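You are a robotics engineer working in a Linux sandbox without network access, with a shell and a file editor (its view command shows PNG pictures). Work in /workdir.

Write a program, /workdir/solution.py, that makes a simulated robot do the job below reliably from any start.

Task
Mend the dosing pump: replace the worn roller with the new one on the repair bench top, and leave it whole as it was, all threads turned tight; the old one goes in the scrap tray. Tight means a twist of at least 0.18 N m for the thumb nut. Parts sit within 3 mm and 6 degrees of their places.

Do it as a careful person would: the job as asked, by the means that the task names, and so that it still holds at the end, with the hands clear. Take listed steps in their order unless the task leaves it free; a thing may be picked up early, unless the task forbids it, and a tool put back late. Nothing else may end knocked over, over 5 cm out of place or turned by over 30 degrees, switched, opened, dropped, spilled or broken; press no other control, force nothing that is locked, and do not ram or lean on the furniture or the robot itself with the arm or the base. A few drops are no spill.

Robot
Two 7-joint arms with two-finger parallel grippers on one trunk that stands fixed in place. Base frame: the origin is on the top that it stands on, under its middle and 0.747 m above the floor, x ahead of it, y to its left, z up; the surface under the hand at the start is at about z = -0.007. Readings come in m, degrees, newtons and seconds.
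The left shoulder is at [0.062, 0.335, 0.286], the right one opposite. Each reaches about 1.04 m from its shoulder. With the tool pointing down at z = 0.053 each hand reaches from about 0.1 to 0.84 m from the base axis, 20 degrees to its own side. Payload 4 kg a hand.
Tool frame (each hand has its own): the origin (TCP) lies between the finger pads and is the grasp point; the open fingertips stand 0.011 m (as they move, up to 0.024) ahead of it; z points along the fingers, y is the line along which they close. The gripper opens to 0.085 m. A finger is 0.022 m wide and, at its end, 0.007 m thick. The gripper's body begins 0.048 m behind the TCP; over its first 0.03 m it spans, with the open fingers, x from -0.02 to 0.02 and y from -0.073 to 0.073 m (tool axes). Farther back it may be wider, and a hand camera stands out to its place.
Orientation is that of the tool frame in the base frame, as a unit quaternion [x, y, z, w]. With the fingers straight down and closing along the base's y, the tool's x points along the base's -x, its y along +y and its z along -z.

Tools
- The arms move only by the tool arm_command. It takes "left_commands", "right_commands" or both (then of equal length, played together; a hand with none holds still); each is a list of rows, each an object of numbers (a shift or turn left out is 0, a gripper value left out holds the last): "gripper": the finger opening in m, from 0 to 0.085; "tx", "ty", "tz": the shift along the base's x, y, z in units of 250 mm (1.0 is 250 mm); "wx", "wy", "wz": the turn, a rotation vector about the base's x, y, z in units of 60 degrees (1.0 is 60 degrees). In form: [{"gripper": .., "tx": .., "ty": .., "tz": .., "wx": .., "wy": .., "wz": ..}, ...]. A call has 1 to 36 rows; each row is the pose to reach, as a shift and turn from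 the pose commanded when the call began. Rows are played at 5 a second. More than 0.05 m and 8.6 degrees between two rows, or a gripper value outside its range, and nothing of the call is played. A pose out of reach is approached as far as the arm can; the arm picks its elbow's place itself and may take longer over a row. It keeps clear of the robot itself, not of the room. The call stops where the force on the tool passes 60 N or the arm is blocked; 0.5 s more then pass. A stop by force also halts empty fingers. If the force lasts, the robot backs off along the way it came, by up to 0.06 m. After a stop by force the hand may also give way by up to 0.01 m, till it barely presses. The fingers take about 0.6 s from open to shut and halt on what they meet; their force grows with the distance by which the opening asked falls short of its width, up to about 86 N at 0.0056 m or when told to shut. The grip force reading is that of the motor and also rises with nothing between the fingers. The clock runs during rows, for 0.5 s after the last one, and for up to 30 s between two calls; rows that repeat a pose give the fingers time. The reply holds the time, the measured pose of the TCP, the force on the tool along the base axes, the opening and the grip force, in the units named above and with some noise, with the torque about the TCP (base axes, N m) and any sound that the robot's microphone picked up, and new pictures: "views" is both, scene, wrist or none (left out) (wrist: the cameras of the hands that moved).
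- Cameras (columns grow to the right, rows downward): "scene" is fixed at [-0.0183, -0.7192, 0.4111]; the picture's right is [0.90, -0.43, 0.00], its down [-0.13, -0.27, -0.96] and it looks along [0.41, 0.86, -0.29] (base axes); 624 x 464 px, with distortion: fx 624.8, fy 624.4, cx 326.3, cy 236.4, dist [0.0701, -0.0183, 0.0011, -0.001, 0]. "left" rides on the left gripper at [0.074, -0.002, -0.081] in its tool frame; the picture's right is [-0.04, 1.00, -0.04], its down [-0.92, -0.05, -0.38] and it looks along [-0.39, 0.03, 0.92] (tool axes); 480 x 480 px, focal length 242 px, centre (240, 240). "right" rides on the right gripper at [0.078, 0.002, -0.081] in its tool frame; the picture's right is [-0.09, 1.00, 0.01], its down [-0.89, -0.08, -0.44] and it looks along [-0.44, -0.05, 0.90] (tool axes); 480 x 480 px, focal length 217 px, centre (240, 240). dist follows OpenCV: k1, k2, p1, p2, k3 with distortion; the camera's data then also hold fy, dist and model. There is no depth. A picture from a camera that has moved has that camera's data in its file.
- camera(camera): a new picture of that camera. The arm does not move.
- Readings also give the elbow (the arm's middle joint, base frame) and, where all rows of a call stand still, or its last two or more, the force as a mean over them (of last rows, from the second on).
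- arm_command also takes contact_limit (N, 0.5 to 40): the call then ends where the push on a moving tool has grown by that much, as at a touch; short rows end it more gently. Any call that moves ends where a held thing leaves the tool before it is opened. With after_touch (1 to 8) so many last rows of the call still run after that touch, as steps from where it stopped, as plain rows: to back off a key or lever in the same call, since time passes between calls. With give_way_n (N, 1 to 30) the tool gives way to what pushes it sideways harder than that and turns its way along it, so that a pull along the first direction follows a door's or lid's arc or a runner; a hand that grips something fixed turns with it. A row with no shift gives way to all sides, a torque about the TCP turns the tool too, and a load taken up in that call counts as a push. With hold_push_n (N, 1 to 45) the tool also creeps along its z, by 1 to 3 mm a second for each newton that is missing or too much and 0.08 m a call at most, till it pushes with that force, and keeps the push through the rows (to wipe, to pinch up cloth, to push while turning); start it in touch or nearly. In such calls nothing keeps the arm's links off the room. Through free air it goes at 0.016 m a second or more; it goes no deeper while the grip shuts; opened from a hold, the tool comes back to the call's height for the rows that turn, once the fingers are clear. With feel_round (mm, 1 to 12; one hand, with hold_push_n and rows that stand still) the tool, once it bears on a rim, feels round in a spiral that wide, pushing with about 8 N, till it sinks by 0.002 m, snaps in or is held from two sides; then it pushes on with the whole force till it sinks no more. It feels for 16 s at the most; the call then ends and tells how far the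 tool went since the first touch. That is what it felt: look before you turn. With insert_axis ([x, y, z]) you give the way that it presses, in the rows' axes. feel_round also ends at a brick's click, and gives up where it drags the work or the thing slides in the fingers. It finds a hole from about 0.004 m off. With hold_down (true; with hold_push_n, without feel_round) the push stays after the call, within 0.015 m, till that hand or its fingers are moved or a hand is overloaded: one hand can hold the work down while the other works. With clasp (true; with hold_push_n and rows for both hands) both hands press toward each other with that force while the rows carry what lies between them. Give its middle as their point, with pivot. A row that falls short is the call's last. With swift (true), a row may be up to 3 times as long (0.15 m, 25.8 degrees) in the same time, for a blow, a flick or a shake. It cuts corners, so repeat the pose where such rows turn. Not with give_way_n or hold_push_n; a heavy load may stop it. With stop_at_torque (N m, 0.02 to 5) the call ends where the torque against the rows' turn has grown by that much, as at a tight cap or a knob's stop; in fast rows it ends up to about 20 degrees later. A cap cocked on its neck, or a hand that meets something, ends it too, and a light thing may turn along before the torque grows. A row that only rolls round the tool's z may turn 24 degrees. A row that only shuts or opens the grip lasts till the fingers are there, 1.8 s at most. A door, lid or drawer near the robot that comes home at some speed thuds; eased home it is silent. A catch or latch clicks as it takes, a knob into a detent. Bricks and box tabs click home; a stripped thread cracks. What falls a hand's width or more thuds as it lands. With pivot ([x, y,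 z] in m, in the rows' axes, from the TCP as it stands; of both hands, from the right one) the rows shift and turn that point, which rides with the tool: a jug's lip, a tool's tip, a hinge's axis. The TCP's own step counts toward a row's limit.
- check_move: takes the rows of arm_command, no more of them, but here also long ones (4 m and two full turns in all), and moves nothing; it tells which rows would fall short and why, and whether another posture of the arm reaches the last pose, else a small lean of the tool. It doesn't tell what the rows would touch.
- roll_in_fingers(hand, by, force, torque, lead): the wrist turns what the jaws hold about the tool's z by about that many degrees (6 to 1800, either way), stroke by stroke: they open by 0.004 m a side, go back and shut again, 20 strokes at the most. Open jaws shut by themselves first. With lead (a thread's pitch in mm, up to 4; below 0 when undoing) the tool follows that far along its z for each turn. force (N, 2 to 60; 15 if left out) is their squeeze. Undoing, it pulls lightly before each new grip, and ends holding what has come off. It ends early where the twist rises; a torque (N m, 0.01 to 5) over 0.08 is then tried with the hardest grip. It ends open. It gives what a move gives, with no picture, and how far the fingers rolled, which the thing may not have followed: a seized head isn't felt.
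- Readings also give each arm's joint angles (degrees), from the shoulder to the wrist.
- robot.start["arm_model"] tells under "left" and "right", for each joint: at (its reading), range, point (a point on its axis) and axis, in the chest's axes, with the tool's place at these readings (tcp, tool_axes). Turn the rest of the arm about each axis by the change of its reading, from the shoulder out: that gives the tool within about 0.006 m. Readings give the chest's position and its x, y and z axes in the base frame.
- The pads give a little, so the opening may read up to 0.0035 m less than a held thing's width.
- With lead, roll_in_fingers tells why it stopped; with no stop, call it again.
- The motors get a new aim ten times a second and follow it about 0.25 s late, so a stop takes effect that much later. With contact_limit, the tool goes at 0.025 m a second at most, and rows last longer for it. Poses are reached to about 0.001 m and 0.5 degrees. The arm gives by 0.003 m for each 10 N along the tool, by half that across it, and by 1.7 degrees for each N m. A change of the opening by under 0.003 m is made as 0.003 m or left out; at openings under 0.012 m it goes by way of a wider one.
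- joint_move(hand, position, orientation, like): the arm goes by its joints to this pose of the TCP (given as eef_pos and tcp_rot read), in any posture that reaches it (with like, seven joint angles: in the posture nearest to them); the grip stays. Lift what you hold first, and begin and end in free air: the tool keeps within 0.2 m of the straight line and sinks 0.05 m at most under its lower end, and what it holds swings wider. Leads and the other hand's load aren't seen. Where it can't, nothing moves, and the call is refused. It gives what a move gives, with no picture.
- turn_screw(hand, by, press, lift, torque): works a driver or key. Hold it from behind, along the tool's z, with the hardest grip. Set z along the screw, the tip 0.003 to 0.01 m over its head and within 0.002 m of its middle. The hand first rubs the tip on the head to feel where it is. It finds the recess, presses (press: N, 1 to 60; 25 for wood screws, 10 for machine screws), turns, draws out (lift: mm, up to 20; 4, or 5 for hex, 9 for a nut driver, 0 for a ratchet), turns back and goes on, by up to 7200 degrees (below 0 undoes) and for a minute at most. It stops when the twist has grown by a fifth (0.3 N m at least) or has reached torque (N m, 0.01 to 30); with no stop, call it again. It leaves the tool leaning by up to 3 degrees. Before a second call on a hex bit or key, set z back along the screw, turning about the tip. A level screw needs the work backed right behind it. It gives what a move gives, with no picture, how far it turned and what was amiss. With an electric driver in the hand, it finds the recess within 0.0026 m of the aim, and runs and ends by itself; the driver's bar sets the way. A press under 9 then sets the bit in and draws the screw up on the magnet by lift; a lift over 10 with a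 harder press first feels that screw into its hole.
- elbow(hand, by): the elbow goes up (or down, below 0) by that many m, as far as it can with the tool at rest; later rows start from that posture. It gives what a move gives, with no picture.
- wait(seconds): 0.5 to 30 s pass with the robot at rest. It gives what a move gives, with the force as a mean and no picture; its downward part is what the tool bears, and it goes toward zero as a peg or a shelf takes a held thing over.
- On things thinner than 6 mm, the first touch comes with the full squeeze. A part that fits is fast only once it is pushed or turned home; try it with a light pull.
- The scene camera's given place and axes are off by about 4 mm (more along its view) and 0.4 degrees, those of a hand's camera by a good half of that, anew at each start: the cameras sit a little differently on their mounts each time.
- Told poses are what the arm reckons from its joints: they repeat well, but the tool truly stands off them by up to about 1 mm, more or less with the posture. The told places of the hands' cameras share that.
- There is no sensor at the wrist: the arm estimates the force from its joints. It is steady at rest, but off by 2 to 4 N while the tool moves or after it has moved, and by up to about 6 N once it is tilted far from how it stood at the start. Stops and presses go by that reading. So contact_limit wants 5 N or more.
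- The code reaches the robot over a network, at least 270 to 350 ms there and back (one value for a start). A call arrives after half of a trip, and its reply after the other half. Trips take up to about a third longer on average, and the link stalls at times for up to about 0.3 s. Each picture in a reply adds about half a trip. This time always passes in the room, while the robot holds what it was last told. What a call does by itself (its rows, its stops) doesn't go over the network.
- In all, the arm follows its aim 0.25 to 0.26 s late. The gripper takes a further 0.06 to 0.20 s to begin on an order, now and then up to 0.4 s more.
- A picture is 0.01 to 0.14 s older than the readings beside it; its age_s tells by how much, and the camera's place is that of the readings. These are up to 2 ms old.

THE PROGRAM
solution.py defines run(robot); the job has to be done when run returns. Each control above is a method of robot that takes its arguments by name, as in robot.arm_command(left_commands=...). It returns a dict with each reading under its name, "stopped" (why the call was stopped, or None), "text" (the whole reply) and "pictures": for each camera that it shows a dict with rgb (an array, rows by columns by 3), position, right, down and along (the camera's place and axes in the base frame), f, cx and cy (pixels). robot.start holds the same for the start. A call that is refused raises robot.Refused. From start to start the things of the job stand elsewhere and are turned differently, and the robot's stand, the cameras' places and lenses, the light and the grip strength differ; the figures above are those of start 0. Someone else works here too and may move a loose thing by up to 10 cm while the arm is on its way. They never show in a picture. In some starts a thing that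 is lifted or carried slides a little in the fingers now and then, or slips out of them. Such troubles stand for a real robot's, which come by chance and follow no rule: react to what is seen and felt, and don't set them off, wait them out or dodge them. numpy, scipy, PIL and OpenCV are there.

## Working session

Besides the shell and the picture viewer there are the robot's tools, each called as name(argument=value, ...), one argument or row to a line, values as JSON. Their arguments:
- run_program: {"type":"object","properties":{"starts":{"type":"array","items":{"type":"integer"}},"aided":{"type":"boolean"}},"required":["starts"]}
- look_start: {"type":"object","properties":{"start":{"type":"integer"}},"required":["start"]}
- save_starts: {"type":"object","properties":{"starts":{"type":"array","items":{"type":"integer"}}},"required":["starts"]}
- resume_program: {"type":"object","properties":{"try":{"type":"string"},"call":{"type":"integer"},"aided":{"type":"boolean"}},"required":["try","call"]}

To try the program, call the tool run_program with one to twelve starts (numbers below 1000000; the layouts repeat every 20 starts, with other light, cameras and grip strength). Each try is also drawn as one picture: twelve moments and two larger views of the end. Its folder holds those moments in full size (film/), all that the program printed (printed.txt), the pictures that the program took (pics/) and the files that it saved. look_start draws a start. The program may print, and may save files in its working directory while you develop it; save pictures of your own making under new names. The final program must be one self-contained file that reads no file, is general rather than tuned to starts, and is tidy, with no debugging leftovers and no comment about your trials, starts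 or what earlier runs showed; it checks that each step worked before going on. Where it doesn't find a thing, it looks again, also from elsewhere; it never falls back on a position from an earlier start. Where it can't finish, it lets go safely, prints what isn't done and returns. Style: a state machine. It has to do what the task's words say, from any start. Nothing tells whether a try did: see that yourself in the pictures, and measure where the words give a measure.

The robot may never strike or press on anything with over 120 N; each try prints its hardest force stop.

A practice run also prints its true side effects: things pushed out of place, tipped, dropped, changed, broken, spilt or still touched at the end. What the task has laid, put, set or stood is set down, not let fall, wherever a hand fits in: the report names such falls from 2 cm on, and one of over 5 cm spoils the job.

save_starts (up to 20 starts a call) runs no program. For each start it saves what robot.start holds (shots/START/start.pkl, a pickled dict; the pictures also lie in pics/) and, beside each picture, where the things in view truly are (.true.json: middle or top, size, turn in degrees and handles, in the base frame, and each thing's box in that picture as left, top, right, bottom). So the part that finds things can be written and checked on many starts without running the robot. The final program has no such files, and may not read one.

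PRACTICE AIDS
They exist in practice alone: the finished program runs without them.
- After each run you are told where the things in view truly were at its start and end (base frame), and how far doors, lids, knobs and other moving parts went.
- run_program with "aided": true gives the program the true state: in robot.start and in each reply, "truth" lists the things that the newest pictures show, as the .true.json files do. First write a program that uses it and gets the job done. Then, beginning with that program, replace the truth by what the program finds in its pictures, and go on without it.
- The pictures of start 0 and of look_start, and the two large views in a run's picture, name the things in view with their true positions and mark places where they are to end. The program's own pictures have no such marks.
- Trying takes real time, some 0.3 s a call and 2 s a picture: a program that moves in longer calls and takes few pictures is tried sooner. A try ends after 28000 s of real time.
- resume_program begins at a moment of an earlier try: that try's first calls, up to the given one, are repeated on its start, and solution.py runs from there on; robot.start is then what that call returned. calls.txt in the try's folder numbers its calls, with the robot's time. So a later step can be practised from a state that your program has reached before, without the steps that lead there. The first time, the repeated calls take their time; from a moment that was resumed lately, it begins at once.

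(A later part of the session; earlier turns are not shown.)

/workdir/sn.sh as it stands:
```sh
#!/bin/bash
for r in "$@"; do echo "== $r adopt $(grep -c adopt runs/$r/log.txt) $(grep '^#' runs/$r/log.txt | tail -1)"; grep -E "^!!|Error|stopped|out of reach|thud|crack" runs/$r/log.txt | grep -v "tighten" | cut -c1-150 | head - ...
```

run_program(
  starts=[76,78,79,80,81,82,83,84,85,88,91,95],
  aided=true,
)

```text
start 76: the program ran to its end; ended at 635 s after 192 calls; force stops 13, the hardest at 82 N; side effects: head base was pushed out of place; head base is still touched; head clip is still touched; picture: runs/036_start76/film.png
truly, at the start (base frame, m): roller middle [0.577, 0.109, 0.003], turned 142.0 degrees; roller middle [0.436, -0.085, 0.066], turned 6.0 degrees; roller middle [0.393, -0.089, 0.066], turned 6.0 degrees; rotor plate middle [0.416, -0.106, 0.086], turned 6.0 degrees; pump cover middle [0.414, -0.088, 0.088], turned 6.0 degrees; shaft cap middle [0.416, -0.099, 0.102], turned 6.0 degrees; thumb nut middle [0.409, -0.039, 0.088], turned -141.0 degrees; thumb nut middle [0.366, -0.136, 0.087], turned 6.0 degrees; thumb nut middle [0.472, -0.124, 0.087], turned 6.0 degrees; worn roller middle [0.418, -0.124, 0.066], turned 6.0 degrees; head scrap top [0.203, -0.098, -0.005], turned -24.0 degrees; leaflet middle [0.306, 0.13, 0.118], turned -1.0 degrees; pump body middle [0.416, -0.101, 0.047], turned 6.0 degrees; scrap tray middle [0.203, -0.098, 0.005], turned -24.0 degrees
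truly, at the end (base frame, m): roller middle [0.577, 0.109, 0.003], turned 142.0 degrees; roller middle [0.575, -0.148, 0.066], turned 12.0 degrees; roller middle [0.532, -0.147, 0.066], turned 3.0 degrees; rotor plate middle [0.553, -0.166, 0.086], turned -2.0 degrees; pump cover middle [0.684, -0.289, 0.017], turned -15.0 degrees; shaft cap middle [0.612, -0.163, 0.066], turned 1.0 degrees; thumb nut middle [0.539, -0.275, 0.011], turned 141.0 degrees; thumb nut middle [0.44, -0.309, 0.011], turned -69.0 degrees; thumb nut middle [0.641, -0.171, 0.011], turned -28.0 degrees; worn roller middle [0.553, -0.185, 0.066], turned 42.0 degrees; head scrap top [0.203, -0.098, -0.005], turned -24.0 degrees; pump body middle [0.553, -0.161, 0.047], turned -1.0 degrees; leaflet middle [0.306, 0.13, 0.118], turned -1.0 degrees; scrap tray middle [0.203, -0.098, 0.005], turned -24.0 degrees

start 78: the program ran to its end; ended at 1243 s after 446 calls; force stops 0; side effects: head base is still touched; picture: runs/036_start78/film.png
truly, at the start (base frame, m): roller middle [0.66, -0.069, 0.007], turned 27.0 degrees; roller middle [0.525, 0.009, 0.075], turned -15.0 degrees; roller middle [0.48, 0.021, 0.075], turned -15.0 degrees; rotor plate middle [0.498, -0.004, 0.096], turned -15.0 degrees; pump cover middle [0.503, 0.014, 0.098], turned -15.0 degrees; shaft cap middle [0.499, 0.002, 0.113], turned -15.0 degrees; thumb nut middle [0.517, 0.066, 0.097], turned -15.0 degrees; thumb nut middle [0.435, -0.015, 0.098], turned -110.0 degrees; thumb nut middle [0.546, -0.045, 0.097], turned -15.0 degrees; worn roller middle [0.492, -0.024, 0.075], turned -15.0 degrees; head scrap top [0.275, -0.054, -0.003], turned 55.0 degrees; pump body middle [0.499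, 0.001, 0.054], turned -15.0 degrees; leaflet middle [0.578, 0.304, 0.125], turned -10.0 degrees; scrap tray middle [0.275, -0.054, 0.008], turned 55.0 degrees
truly, at the end (base frame, m): roller middle [0.66, -0.069, 0.007], turned 27.0 degrees; roller middle [0.526, 0.009, 0.075], turned -15.0 degrees; roller middle [0.483, 0.021, 0.075], turned -16.0 degrees; rotor plate middle [0.499, -0.005, 0.096], turned -15.0 degrees; pump cover middle [0.688, -0.22, 0.021], turned -43.0 degrees; shaft cap middle [0.649, -0.14, 0.0], turned -32.0 degrees; thumb nut middle [0.541, -0.2, 0.015], turned -87.0 degrees; thumb nut middle [0.421, -0.19, 0.015], turned -175.0 degrees; thumb nut middle [0.311, 0.101, 0.015], turned -30.0 degrees; worn roller middle [0.494, -0.024, 0.075], turned -15.0 degrees; head scrap top [0.275, -0.054, -0.003], turned 55.0 degrees; pump body middle [0.501, 0.001, 0.054], turned -15.0 degrees; scrap tray middle [0.275, -0.054, 0.008], turned 55.0 degrees; leaflet middle [0.578, 0.304, 0.125], turned -10.0 degrees

start 79: the program ran to its end; ended at 1237 s after 443 calls; force stops 0; side effects: head base is still touched; picture: runs/036_start79/film.png
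truly, at the start (base frame, m): roller middle [0.791, -0.01, 0.004], turned 72.0 degrees; roller middle [0.531, -0.027, 0.067], turned -18.0 degrees; roller middle [0.49, -0.014, 0.067], turned -18.0 degrees; rotor plate middle [0.505, -0.038, 0.088], turned -18.0 degrees; pump cover middle [0.51, -0.021, 0.089], turned -18.0 degrees; shaft cap middle [0.507, -0.033, 0.103], turned -18.0 degrees; thumb nut middle [0.525, 0.026, 0.088], turned -18.0 degrees; thumb nut middle [0.446, -0.046, 0.088], turned -18.0 degrees; thumb nut middle [0.548, -0.078, 0.088], turned -18.0 degrees; worn roller middle [0.499, -0.056, 0.067], turned -18.0 degrees; head scrap top [0.291, -0.003, -0.005], turned 33.0 degrees; leaflet middle [0.472, 0.223, 0.119], turned -7.0 degrees; pump body middle [0.506, -0.034, 0.048], turned -18.0 degrees; scrap tray middle [0.291, -0.003, 0.006], turned 33.0 degrees
truly, at the end (base frame, m): roller middle [0.791, -0.01, 0.004], turned 72.0 degrees; roller middle [0.541, -0.036, 0.067], turned -17.0 degrees; roller middle [0.501, -0.022, 0.067], turned -2.0 degrees; rotor plate middle [0.515, -0.047, 0.088], turned -18.0 degrees; pump cover middle [0.688, -0.312, 0.017], turned -50.0 degrees; shaft cap middle [0.58, -0.3, -0.002], turned -47.0 degrees; thumb nut middle [0.56, -0.23, 0.011], turned -87.0 degrees; thumb nut middle [0.661, -0.18, 0.011], turned -91.0 degrees; thumb nut middle [0.451, -0.23, 0.011], turned -77.0 degrees; worn roller middle [0.508, -0.064, 0.067], turned -19.0 degrees; head scrap top [0.291, -0.003, -0.005], turned 33.0 degrees; pump body middle [0.516, -0.042, 0.048], turned -19.0 degrees; leaflet middle [0.472, 0.223, 0.119], turned -7.0 degrees; scrap tray middle [0.291, -0.003, 0.006], turned 33.0 degrees

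start 80: the program ran to its end; ended at 842 s after 319 calls; force stops 0; side effects: none; picture: runs/036_start80/film.png
truly, at the start (base frame, m): roller middle [0.412, -0.19, 0.006], turned -104.0 degrees; roller middle [0.304, -0.146, 0.071], turned -84.0 degrees; roller middle [0.299, -0.102, 0.071], turned -84.0 degrees; rotor plate middle [0.282, -0.126, 0.092], turned -84.0 degrees; pump cover middle [0.3, -0.124, 0.093], turned -84.0 degrees; shaft cap middle [0.289, -0.126, 0.108], turned -84.0 degrees; thumb nut middle [0.351, -0.119, 0.092], turned -84.0 degrees; thumb nut middle [0.251, -0.075, 0.094], turned -58.0 degrees; thumb nut middle [0.263, -0.183, 0.092], turned -84.0 degrees; worn roller middle [0.263, -0.128, 0.071], turned -84.0 degrees; head scrap top [0.358, 0.172, -0.003], turned -97.0 degrees; leaflet middle [0.602, -0.06, 0.124], turned -88.0 degrees; pump body middle [0.287, -0.126, 0.052], turned -84.0 degrees; scrap tray middle [0.358, 0.172, 0.008], turned -97.0 degrees; leaflet middle [0.855, -0.103, 0.124], turned 85.0 degrees
truly, at the end (base frame, m): roller middle [0.412, -0.19, 0.006], turned -104.0 degrees; roller middle [0.306, -0.148, 0.071], turned -84.0 degrees; roller middle [0.301, -0.104, 0.071], turned -84.0 degrees; rotor plate middle [0.284, -0.128, 0.092], turned -84.0 degrees; pump cover middle [0.311, -0.621, 0.02], turned -174.0 degrees; shaft cap middle [0.291, -0.128, 0.108], turned -87.0 degrees; thumb nut middle [0.23, 0.071, 0.014], turned -97.0 degrees; thumb nut middle [0.159, 0.16, 0.014], turned -81.0 degrees; thumb nut middle [0.438, -0.35, 0.014], turned -165.0 degrees; worn roller middle [0.266, -0.13, 0.071], turned -84.0 degrees; head scrap top [0.358, 0.172, -0.003],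 turned -97.0 degrees; pump body middle [0.289, -0.128, 0.052], turned -84.0 degrees; leaflet middle [0.602, -0.06, 0.124], turned -88.0 degrees; scrap tray middle [0.358, 0.172, 0.008], turned -97.0 degrees

start 81: the program ran to its end; ended at 1332 s after 403 calls; force stops 0; side effects: none; picture: runs/036_start81/film.png
truly, at the start (base frame, m): roller middle [0.299, 0.117, 0.005], turned -136.0 degrees; roller middle [0.531, -0.024, 0.069], turned -169.0 degrees; roller middle [0.574, -0.016, 0.069], turned -169.0 degrees; rotor plate middle [0.549, -0.001, 0.089], turned -169.0 degrees; pump cover middle [0.552, -0.019, 0.091], turned -169.0 degrees; shaft cap middle [0.55, -0.007, 0.105], turned -169.0 degrees; thumb nut middle [0.562, -0.068, 0.09], turned -169.0 degrees; thumb nut middle [0.597, 0.033, 0.09], turned -169.0 degrees; thumb nut middle [0.492, 0.013, 0.09], turned -169.0 degrees; worn roller middle [0.546, 0.017, 0.069], turned -169.0 degrees; head scrap top [0.734, 0.018, -0.004], turned -171.0 degrees; leaflet middle [0.455, -0.305, 0.117], turned 178.0 degrees; pump body middle [0.55, -0.006, 0.05], turned -169.0 degrees
truly, at the end (base frame, m): roller middle [0.545, 0.016, 0.069], turned -172.0 degrees; roller middle [0.532, -0.025, 0.069], turned 179.0 degrees; roller middle [0.573, -0.017, 0.069], turned -166.0 degrees; rotor plate middle [0.549, -0.003, 0.089], turned -169.0 degrees; pump cover middle [0.553, -0.021, 0.091], turned -169.0 degrees; shaft cap middle [0.55, -0.009, 0.105], turned -168.0 degrees; thumb nut middle [0.562, -0.069, 0.09], turned 129.0 degrees; thumb nut middle [0.597, 0.032, 0.09], turned 129.0 degrees; thumb nut middle [0.492, 0.012, 0.09], turned 135.0 degrees; worn roller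 middle [0.744, 0.014, 0.009], turned -116.0 degrees; head scrap top [0.735, 0.018, -0.004], turned -171.0 degrees; pump body middle [0.55, -0.007, 0.05], turned -169.0 degrees

start 82: the program ran to its end; ended at 1248 s after 446 calls; force stops 0; side effects: head base is still touched; picture: runs/036_start82/film.png
truly, at the start (base frame, m): roller middle [0.16, 0.061, 0.008], turned -162.0 degrees; roller middle [0.382, -0.039, 0.078], turned 160.0 degrees; roller middle [0.427, -0.055, 0.078], turned 160.0 degrees; rotor plate middle [0.411, -0.028, 0.1], turned 160.0 degrees; pump cover middle [0.405, -0.046, 0.101], turned 160.0 degrees; shaft cap middle [0.409, -0.034, 0.117], turned 160.0 degrees; thumb nut middle [0.386, -0.098, 0.1], turned 160.0 degrees; thumb nut middle [0.476, -0.022, 0.1], turned 160.0 degrees; thumb nut middle [0.366, 0.018, 0.102], turned -27.0 degrees; worn roller middle [0.418, -0.008, 0.078], turned 160.0 degrees; head scrap top [0.656, -0.007, -0.002], turned -139.0 degrees; leaflet middle [0.406, -0.31, 0.129], turned 176.0 degrees; pump body middle [0.41, -0.033, 0.056], turned 160.0 degrees
truly, at the end (base frame, m): roller middle [0.16, 0.061, 0.008], turned -162.0 degrees; roller middle [0.38, -0.043, 0.078], turned 161.0 degrees; roller middle [0.424, -0.058, 0.078], turned 161.0 degrees; rotor plate middle [0.409, -0.031, 0.1], turned 161.0 degrees; pump cover middle [0.665, 0.197, 0.023], turned -164.0 degrees; shaft cap middle [0.631, 0.119, 0.001], turned -173.0 degrees; thumb nut middle [0.523, 0.14, 0.016], turned 145.0 degrees; thumb nut middle [0.211, -0.083, 0.016], turned 88.0 degrees; thumb nut middle [0.412, 0.179, 0.016], turned -57.0 degrees; worn roller middle [0.416, -0.012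, 0.078], turned 161.0 degrees; head scrap top [0.656, -0.007, -0.002], turned -139.0 degrees; pump body middle [0.407, -0.036, 0.056], turned 161.0 degrees; leaflet middle [0.406, -0.31, 0.129], turned 176.0 degrees; scrap tray middle [0.656, -0.007, 0.008], turned -139.0 degrees

start 83: the program ran to its end; ended at 921 s after 337 calls; force stops 0; side effects: none; picture: runs/036_start83/film.png
truly, at the start (base frame, m): roller middle [0.446, -0.209, 0.003], turned -161.0 degrees; roller middle [0.319, -0.119, 0.069], turned -78.0 degrees; roller middle [0.309, -0.075, 0.069], turned -78.0 degrees; rotor plate middle [0.295, -0.101, 0.09], turned -78.0 degrees; pump cover middle [0.313, -0.097, 0.092], turned -78.0 degrees; shaft cap middle [0.301, -0.1, 0.107], turned -78.0 degrees; thumb nut middle [0.364, -0.086, 0.091], turned -78.0 degrees; thumb nut middle [0.258, -0.052, 0.092], turned -62.0 degrees; thumb nut middle [0.282, -0.161, 0.091], turned -78.0 degrees; worn roller middle [0.276, -0.105, 0.069], turned -78.0 degrees; head scrap top [0.363, 0.187, -0.006], turned -110.0 degrees; leaflet middle [0.599, -0.005, 0.13], turned -81.0 degrees; scrap tray middle [0.363, 0.187, 0.005], turned -110.0 degrees; pump body middle [0.3, -0.1, 0.049], turned -78.0 degrees
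truly, at the end (base frame, m): roller middle [0.446, -0.209, 0.003], turned -161.0 degrees; roller middle [0.319, -0.121, 0.069], turned -79.0 degrees; roller middle [0.31, -0.077, 0.069], turned -78.0 degrees; rotor plate middle [0.296, -0.103, 0.09], turned -78.0 degrees; pump cover middle [0.364, -0.571, 0.017], turned -159.0 degrees; shaft cap middle [0.302, -0.102, 0.107], turned -79.0 degrees; thumb nut middle [0.22, 0.091, 0.011], turned -94.0 degrees; thumb nut middle [0.14, 0.17, 0.011], turned -73.0 degrees; thumb nut middle [0.441, -0.301, 0.011], turned -177.0 degrees; worn roller middle [0.277, -0.107, 0.069], turned -78.0 degrees; head scrap top [0.363, 0.187, -0.006], turned -110.0 degrees; pump body middle [0.3, -0.102, 0.049], turned -78.0 degrees; leaflet middle [0.599, -0.005, 0.13], turned -81.0 degrees; scrap tray middle [0.363, 0.187, 0.005], turned -110.0 degrees

start 84: the program ran to its end; ended at 930 s after 332 calls; force stops 0; side effects: none; picture: runs/036_start84/film.png
truly, at the start (base frame, m): roller middle [0.085, -0.101, 0.007], turned 113.0 degrees; roller middle [0.323, -0.126, 0.078], turned -94.0 degrees; roller middle [0.326, -0.078, 0.078], turned -94.0 degrees; rotor plate middle [0.304, -0.1, 0.1], turned -94.0 degrees; pump cover middle [0.324, -0.102, 0.102], turned -94.0 degrees; shaft cap middle [0.311, -0.101, 0.118], turned -94.0 degrees; thumb nut middle [0.379, -0.106, 0.102], turned -177.0 degrees; thumb nut middle [0.281, -0.039, 0.103], turned 166.0 degrees; thumb nut middle [0.273, -0.158, 0.101], turned 51.0 degrees; worn roller middle [0.283, -0.099, 0.078], turned -94.0 degrees; head scrap top [0.195, 0.139, -0.003], turned -56.0 degrees; leaflet middle [0.578, -0.004, 0.121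], turned -89.0 degrees; pump body middle [0.309, -0.101, 0.056], turned -94.0 degrees
truly, at the end (base frame, m): roller middle [0.085, -0.101, 0.007], turned 113.0 degrees; roller middle [0.323, -0.127, 0.078], turned -94.0 degrees; roller middle [0.326, -0.079, 0.078], turned -94.0 degrees; rotor plate middle [0.304, -0.102, 0.1], turned -94.0 degrees; pump cover middle [0.599, -0.37, 0.022], turned -140.0 degrees; shaft cap middle [0.311, -0.102, 0.118], turned -94.0 degrees; thumb nut middle [0.361, 0.101, 0.016], turned 153.0 degrees; thumb nut middle [0.33, 0.21, 0.016], turned 145.0 degrees; thumb nut middle [0.441, -0.321, 0.016], turned -31.0 degrees; worn roller middle [0.283, -0.101, 0.078], turned -94.0 degrees; head scrap top [0.195, 0.139, -0.003], turned -56.0 degrees; pump body middle [0.309, -0.102, 0.056], turned -94.0 degrees; leaflet middle [0.578, -0.004, 0.121], turned -89.0 degrees

start 85: the program ran to its end; ended at 80 s after 33 calls; force stops 0; side effects: none; picture: runs/036_start85/film.png
truly, at the start (base frame, m): roller middle [0.467, -0.093, 0.012], turned 169.0 degrees; roller middle [0.517, 0.037, 0.082], turned -167.0 degrees; roller middle [0.563, 0.048, 0.082], turned -167.0 degrees; rotor plate middle [0.536, 0.063, 0.105], turned -167.0 degrees; pump cover middle [0.54, 0.044, 0.106], turned -167.0 degrees; shaft cap middle [0.537, 0.056, 0.122], turned -167.0 degrees; thumb nut middle [0.552, -0.01, 0.106], turned -110.0 degrees; thumb nut middle [0.587, 0.102, 0.107], turned 72.0 degrees; thumb nut middle [0.472, 0.076, 0.105], turned -167.0 degrees; worn roller middle [0.531, 0.083, 0.082], turned -167.0 degrees; head scrap top [0.733, 0.086, 0.002], turned -164.0 degrees; leaflet middle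 [0.471, -0.252, 0.141], turned 177.0 degrees; pump body middle [0.537, 0.057, 0.061], turned -167.0 degrees
truly, at the end (base frame, m): roller middle [0.467, -0.093, 0.012], turned 169.0 degrees; roller middle [0.517, 0.037, 0.082], turned -167.0 degrees; roller middle [0.563, 0.048, 0.082], turned -167.0 degrees; rotor plate middle [0.536, 0.063, 0.105], turned -167.0 degrees; pump cover middle [0.54, 0.044, 0.106], turned -167.0 degrees; shaft cap middle [0.537, 0.056, 0.122], turned -167.0 degrees; thumb nut middle [0.552, -0.01, 0.106], turned -110.0 degrees; thumb nut middle [0.587, 0.102, 0.107], turned 72.0 degrees; thumb nut middle [0.472, 0.076, 0.105], turned -167.0 degrees; worn roller middle [0.531, 0.083, 0.082], turned -167.0 degrees; head scrap top [0.733, 0.086, 0.002], turned -164.0 degrees; pump body middle [0.537, 0.057, 0.061], turned -167.0 degrees; scrap tray middle [0.733, 0.086, 0.013], turned -164.0 degrees

start 88: the program ran to its end; ended at 1313 s after 413 calls; force stops 0; side effects: none; picture: runs/036_start88/film.png
truly, at the start (base frame, m): roller middle [0.593, -0.021, 0.008], turned 143.0 degrees; roller middle [0.502, -0.004, 0.07], turned -9.0 degrees; roller middle [0.46, 0.003, 0.07], turned -9.0 degrees; rotor plate middle [0.478, -0.019, 0.09], turned -9.0 degrees; pump cover middle [0.481, -0.002, 0.091], turned -9.0 degrees; shaft cap middle [0.479, -0.013, 0.105], turned -9.0 degrees; thumb nut middle [0.489, 0.047, 0.09], turned -9.0 degrees; thumb nut middle [0.423, -0.034, 0.091], turned -125.0 degrees; thumb nut middle [0.526, -0.051, 0.091], turned 140.0 degrees; worn roller middle [0.475, -0.037, 0.07], turned -9.0 degrees; head scrap top [0.31, -0.15, -0.001], turned -37.0 degrees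; leaflet middle [0.456, 0.218, 0.135], turned 9.0 degrees; pump body middle [0.479, -0.014, 0.051], turned -9.0 degrees; scrap tray middle [0.31, -0.15, 0.01], turned -37.0 degrees
truly, at the end (base frame, m): roller middle [0.478, -0.036, 0.07], turned -169.0 degrees; roller middle [0.505, -0.005, 0.07], turned -11.0 degrees; roller middle [0.464, 0.003, 0.07], turned -9.0 degrees; rotor plate middle [0.482, -0.018, 0.09], turned -10.0 degrees; pump cover middle [0.484, -0.002, 0.091], turned -11.0 degrees; shaft cap middle [0.482, -0.013, 0.105], turned -11.0 degrees; thumb nut middle [0.493, 0.047, 0.09], turned -92.0 degrees; thumb nut middle [0.426, -0.033, 0.09], turned 151.0 degrees; thumb nut middle [0.528, -0.052, 0.09], turned 49.0 degrees; worn roller middle [0.302, -0.158, 0.012], turned -51.0 degrees; head scrap top [0.31, -0.15, -0.001], turned -37.0 degrees; pump body middle [0.482, -0.014, 0.051], turned -11.0 degrees; scrap tray middle [0.31, -0.15, 0.01], turned -37.0 degrees; leaflet middle [0.472, 0.625, 0.135], turned -163.0 degrees; leaflet middle [0.456, 0.218, 0.135], turned 9.0 degrees

start 91: the program ran to its end; ended at 133 s after 53 calls; force stops 0; side effects: none; picture: runs/036_start91/film.png
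truly, at the start (base frame, m): roller middle [0.394, 0.055, 0.012], turned -15.0 degrees; roller middle [0.505, 0.081, 0.076], turned -172.0 degrees; roller middle [0.549, 0.086, 0.076], turned -172.0 degrees; rotor plate middle [0.525, 0.102, 0.097], turned -172.0 degrees; pump cover middle [0.527, 0.085, 0.098], turned -172.0 degrees; shaft cap middle [0.526, 0.096, 0.113], turned -172.0 degrees; thumb nut middle [0.534, 0.034, 0.098], turned 102.0 degrees; thumb nut middle [0.575, 0.134, 0.097], turned -172.0 degrees; thumb nut middle [0.468, 0.12, 0.097], turned -172.0 degrees; worn roller middle [0.522, 0.121, 0.076], turned -172.0 degrees; head scrap top [0.824, 0.059, 0.003], turned -156.0 degrees; leaflet middle [0.464, -0.196, 0.134], turned -165.0 degrees; pump body middle [0.525, 0.098, 0.057], turned -172.0 degrees
truly, at the end (base frame, m): roller middle [0.394, 0.055, 0.012], turned -15.0 degrees; roller middle [0.505, 0.081, 0.076], turned -172.0 degrees; roller middle [0.549, 0.086, 0.076], turned -172.0 degrees; rotor plate middle [0.525, 0.102, 0.097], turned -172.0 degrees; pump cover middle [0.527, 0.085, 0.098], turned -172.0 degrees; shaft cap middle [0.526, 0.096, 0.113], turned -172.0 degrees; thumb nut middle [0.534, 0.034, 0.098], turned 102.0 degrees; thumb nut middle [0.575, 0.134, 0.097], turned -172.0 degrees; thumb nut middle [0.468, 0.12, 0.097], turned -172.0 degrees; worn roller middle [0.522, 0.121, 0.076], turned -172.0 degrees; head scrap top [0.824, 0.059, 0.003], turned -156.0 degrees; scrap tray middle [0.824, 0.059, 0.013], turned -156.0 degrees; pump body middle [0.525, 0.098, 0.057], turned -172.0 degrees; brass piston middle [0.376, -0.794, 0.022], turned 6.0 degrees; leaflet middle [0.464, -0.196, 0.134], turned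 -165.0 degrees

start 95: the program ran to its end; ended at 1283 s after 404 calls; force stops 0; side effects: none; picture: runs/036_start95/film.png
truly, at the start (base frame, m): roller middle [0.583, 0.043, 0.01], turned -61.0 degrees; roller middle [0.519, -0.083, 0.077], turned -3.0 degrees; roller middle [0.474, -0.081, 0.077], turned -3.0 degrees; rotor plate middle [0.495, -0.101, 0.098], turned -3.0 degrees; pump cover middle [0.496, -0.083, 0.1], turned -3.0 degrees; shaft cap middle [0.496, -0.095, 0.114], turned -3.0 degrees; thumb nut middle [0.499, -0.03, 0.099], turned -3.0 degrees; thumb nut middle [0.438, -0.124, 0.099], turned -3.0 degrees; thumb nut middle [0.55, -0.13, 0.099], turned -3.0 degrees; worn roller middle [0.494, -0.121, 0.077], turned -3.0 degrees; head scrap top [0.219, -0.042, 0.0], turned 27.0 degrees; leaflet middle [0.472, 0.219, 0.123], turned -1.0 degrees; pump body middle [0.496, -0.096, 0.056], turned -3.0 degrees; scrap tray middle [0.219, -0.042, 0.011], turned 27.0 degrees
truly, at the end (base frame, m): roller middle [0.495, -0.12, 0.077], turned -11.0 degrees; roller middle [0.52, -0.083, 0.077], turned -3.0 degrees; roller middle [0.474, -0.081, 0.077], turned -8.0 degrees; rotor plate middle [0.496, -0.101, 0.098], turned -3.0 degrees; pump cover middle [0.497, -0.082, 0.1], turned -3.0 degrees; shaft cap middle [0.496, -0.095, 0.114], turned 12.0 degrees; thumb nut middle [0.5, -0.03, 0.099], turned -35.0 degrees; thumb nut middle [0.438, -0.124, 0.099], turned -55.0 degrees; thumb nut middle [0.55, -0.13, 0.099], turned -46.0 degrees; worn roller middle [0.214, -0.051, 0.014], turned -27.0 degrees; head scrap top [0.219, -0.042, 0.0], turned 27.0 degrees; pump body middle [0.496, -0.096, 0.056], turned -3.0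 degrees; scrap tray middle [0.219, -0.042, 0.011], turned 27.0 degrees
```

```bash
cd /workdir && N=8 ./sn.sh 036_start{76,78,79,80,82,83,84,85,91} 2>&1 | cut -c1-260 | head -150
```

```text
== 036_start76 adopt 3 # WITHDRAW shaft cap call 191 real 1196
  170 hold_down 36 t593 [428.9 -83.9 78.7] h45.0 p-40 w68.4 g0 F[1 -1 1] T-0.13 q25,55,-6,78,-38,65,-52 e14 stopped in row 5 (left hand): the held thi
  174 travel<lay 11 t603 [461.5 -73.7 158.9] h33.9 p8 w15.9 g92 F[-25 -8 12] T0.68 q60,30,40,104,-28,48,28 e10  right hand out of reach, approached as
  175 travel<lay<set_down 5 t605 [451.4 -84.2 186.9] h34.0 p-6 w15.9 g92 F[-5 5 -3] T0.14 q64,36,45,89,-18,69,18 e13 stopped in row 5 (right hand): th
  177 travel<lay 13 t610 [472.1 -69.7 155.9] h33.1 p12 w15.9 g92 F[-18 -7 4] T0.15 q31,26,-1,104,-0,38,2 e-1  right hand out of reach, approached as f
!! SET_DOWN: the right arm stopped on its way: out of reach
  178 travel<lay 8 t611 [472.2 -69.8 155.1] h33.0 p12 w15.9 g92 F[-18 -7 5] T0.11 q31,26,-1,104,-0,38,1 e-1  right hand out of reach, approached as fa
  179 travel<lay<set_down 5 t613 [472.2 -74.1 209.3] h33.2 p11 w15.9 g92 F[-1 -1 4] T0.00 q31,22,-1,99,1,48,0 e-0 stopped in row 3 (left hand): the fo
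!! SET_DOWN: it found no way there; nothing moved
== 036_start78 adopt 5 # WITHDRAW rotor plate call 445 real 2778
  166 hold_down 36 t597 [505.6 19.6 85.9] h74.1 p-40 w73.6 g0 F[1 1 1] T0.10 q12,48,-2,93,-50,53,-51 e13 stopped in row 5 (left hand): the held thing 
!! GRIP_ON_PUMP: the pump is not to be seen
!! GRIP_ON_PUMP: the pump is not to be seen
!! GRIP_ON_PUMP: the pump is not to be seen
!! GRIP_ON_PUMP: the pump is not to be seen
!! GRIP_ON_PUMP: the pump is not to be seen
!! GRIP_ON_PUMP: the pump is not to be seen
!! GRIP_ON_PUMP: the pump is not to be seen
== 036_start79 adopt 5 # WITHDRAW rotor plate call 442 real 2229
  161 bear_down<hold_down 2 t589 [513.5 -18.0 80.4] h72.2 p-41 w67.2 g1 F[0 2 7] T-0.28 q14,52,-4,86,-49,55,-56 e13 stopped in row 2 (left hand): the 
  167 hold_down 36 t598 [511.5 -18.7 90.4] h72.0 p-40 w69.3 g0 F[1 -0 -0] T-0.17 q15,50,-3,87,-48,55,-57 e13 stopped in row 6 (left hand): the held th
!! GRIP_ON_PUMP: the fingers met something beside the rotor plate
!! GRIP_ON_PUMP: the fingers met something beside the rotor plate
!! GRIP_ON_PUMP: the pump is not to be seen
!! GRIP_ON_PUMP: the pump is not to be seen
!! GRIP_ON_PUMP: the pump is not to be seen
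!! GRIP_ON_PUMP: the pump is not to be seen
== 036_start80 adopt 5 # WITHDRAW shaft cap call 318 real 1079
  151 feel<straddle<brace 6 t552 [282.0 -134.4 212.6] h42.2 p30 w30.8 g0 F[-1 2 3] T-0.24 q17,-12,-18,145,-22,18,26 e4  right hand out of reach, appro
!! BRACE: the fingers met something beside the shaft cap
  164 feel<straddle<brace 6 t574 [282.4 -134.4 211.7] h42.4 p30 w30.8 g0 F[-2 1 3] T-0.18 q6,-13,-26,145,-33,19,39 e6  right hand out of reach, approa
!! BRACE: the fingers met something beside the shaft cap
  177 feel<straddle<brace 6 t594 [281.7 -134.7 209.7] h42.2 p30 w30.8 g0 F[-3 1 2] T-0.47 q-10,-14,-38,145,-43,23,50 e9  right hand out of reach, appr
!! BRACE: the fingers met something beside the shaft cap
  190 feel<straddle<brace 6 t616 [282.3 -134.8 208.9] h42.1 p30 w30.8 g0 F[-1 1 4] T-0.29 q-19,-16,-43,145,-49,25,57 e11  right hand out of reach, app
!! BRACE: the fingers met something beside the shaft cap
== 036_start82 adopt 5 # WITHDRAW rotor plate call 445 real 2430
  159 bear_down<hold_down 3 t596 [420.9 -45.2 85.8] h-46.8 p-40 w75.2 g0 F[1 -4 3] T-0.24 q10,48,-8,95,-36,60,-39 e-15 stopped in row 3 (right hand): 
  166 hold_down 36 t607 [419.8 -47.4 87.8] h-48.1 p-40 w73.1 g0 F[1 -2 3] T-0.13 q10,47,-7,95,-36,61,-41 e-15 stopped in row 5 (right hand): the held 
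!! GRIP_ON_PUMP: the pump is not to be seen
!! GRIP_ON_PUMP: the pump is not to be seen
!! GRIP_ON_PUMP: the pump is not to be seen
!! GRIP_ON_PUMP: the pump is not to be seen
!! GRIP_ON_PUMP: the pump is not to be seen
!! GRIP_ON_PUMP: the pump is not to be seen
== 036_start83 adopt 11 # WITHDRAW shaft cap call 333 real 1371
  151 feel<straddle<brace 5 t553 [294.5 -108.9 179.8] h44.1 p29 w31.3 g0 F[1 0 -3] T-0.02 q-51,-3,-87,145,-48,9,54 e3  right hand out of reach, approa
!! BRACE: the fingers met something beside the shaft cap
  167 feel<straddle<brace 5 t584 [293.9 -109.8 192.8] h44.4 p30 w31.6 g0 F[1 -0 -2] T0.08 q25,-4,-16,145,-18,10,21 e1  right hand out of reach, approa
!! BRACE: the fingers met something beside the shaft cap
  180 feel<straddle<brace 5 t605 [293.2 -109.6 185.9] h44.0 p30 w30.9 g0 F[0 1 -4] T0.11 q-17,-3,-55,145,-36,9,39 e2  right hand out of reach, approac
!! BRACE: the fingers met something beside the shaft cap
  196 feel<straddle<brace 5 t641 [295.3 -109.1 179.4] h44.2 p29 w31.3 g0 F[-0 1 -4] T-0.01 q-53,-4,-87,145,-54,11,60 e5  right hand out of reach, appr
!! BRACE: the fingers met something beside the shaft cap
== 036_start84 adopt 9 # WITHDRAW shaft cap call 331 real 1132
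  152 feel<straddle<brace 4 t576 [302.9 -110.1 174.1] h43.1 p30 w32.5 g0 F[0 1 1] T-0.01 q-63,-16,-86,145,-78,24,86 e12  right hand out of reach, appr
!! BRACE: the fingers met something beside the shaft cap
  168 feel<straddle<brace 4 t610 [303.5 -110.6 173.8] h42.9 p29 w32.5 g0 F[-1 0 -1] T0.04 q-64,-15,-87,145,-76,24,85 e12  right hand out of reach, app
!! BRACE: the fingers met something beside the shaft cap
  184 feel<straddle<brace 4 t645 [302.5 -110.5 173.8] h43.3 p30 w32.9 g0 F[0 -1 0] T0.22 q-63,-16,-86,145,-78,24,87 e12  right hand out of reach, appr
!! BRACE: the fingers met something beside the shaft cap
  200 feel<straddle<brace 4 t680 [303.3 -110.5 173.4] h43.0 p29 w31.6 g0 F[-0 -1 1] T0.06 q-64,-16,-86,145,-77,24,86 e12  right hand out of reach, app
!! BRACE: the fingers met something beside the shaft cap
== 036_start85 adopt 3 # WITHDRAW  call 33 real 49
  18 travel<look 17 t56 [674.3 104.9 330.3] h-41.2 p2 w85.1 g0 F[-0 0 -0] T0.01 q19,61,-21,2,20,115,21 e1  left hand out of reach, approached as far a
  19 travel<look<see_tray 2 t57 [673.9 105.0 330.8] h-41.3 p2 w85.1 g0 F[-1 0 0] T-0.01 q20,61,-21,1,20,116,21 e1  left hand out of reach, approached 
  21 travel<look 12 t65 [662.3 100.3 328.8] h-21.2 p-0 w85.1 g0 F[0 -1 2] T0.03 q21,60,2,2,-2,118,0 e0  left hand out of reach, approached as far as t
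!! MEASURE: the left arm stopped on its way: out of reach
  22 survey 2 t67 [660.2 100.4 335.9] h-21.2 p0 w85.1 g0 F[-0 -0 0] T0.05 q21,60,2,1,-2,118,0 e0  left hand out of reach, approached as far as the arm
!! SURVEY: the left arm stopped on its way: out of reach
  23 survey 1 t68 [660.2 100.4 336.0] h-21.2 p0 w85.1 g0 F[-0 -0 0] T0.06 q21,60,2,1,-2,118,0 e0  left hand out of reach, approached as far as the arm
!! SURVEY: the left arm stopped on its way: out of reach
== 036_start91 adopt 6 # WITHDRAW  call 53 real 77
  18 travel<look 19 t57 [717.0 101.1 329.2] h-47.3 p10 w85.2 g0 F[-1 0 0] T0.00 q17,61,-19,2,14,108,28 e2  left hand out of reach, approached as far a
  19 travel<look<see_tray 2 t58 [715.9 101.4 333.8] h-47.4 p10 w85.2 g0 F[-0 0 -1] T-0.02 q17,61,-19,1,14,108,28 e2  left hand out of reach, approache
  21 travel<look 14 t66 [709.9 88.2 329.1] h-20.9 p9 w85.2 g0 F[0 1 -0] T0.03 q20,61,3,2,-4,109,1 e0  left hand out of reach, approached as far as the
!! MEASURE: the left arm stopped on its way: out of reach
  22 survey 2 t68 [708.5 88.2 334.1] h-20.9 p9 w85.2 g0 F[1 0 -1] T0.04 q20,61,3,1,-4,109,1 e0  left hand out of reach, approached as far as the arm c
!! SURVEY: the left arm stopped on its way: out of reach
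  23 survey 2 t69 [707.7 88.6 339.6] h-21.0 p9 w85.2 g0 F[0 0 -1] T0.08 q20,60,3,2,-4,109,1 e0  left hand out of reach, approached as far as the arm c
!! SURVEY: the left arm stopped on its way: out of reach
```

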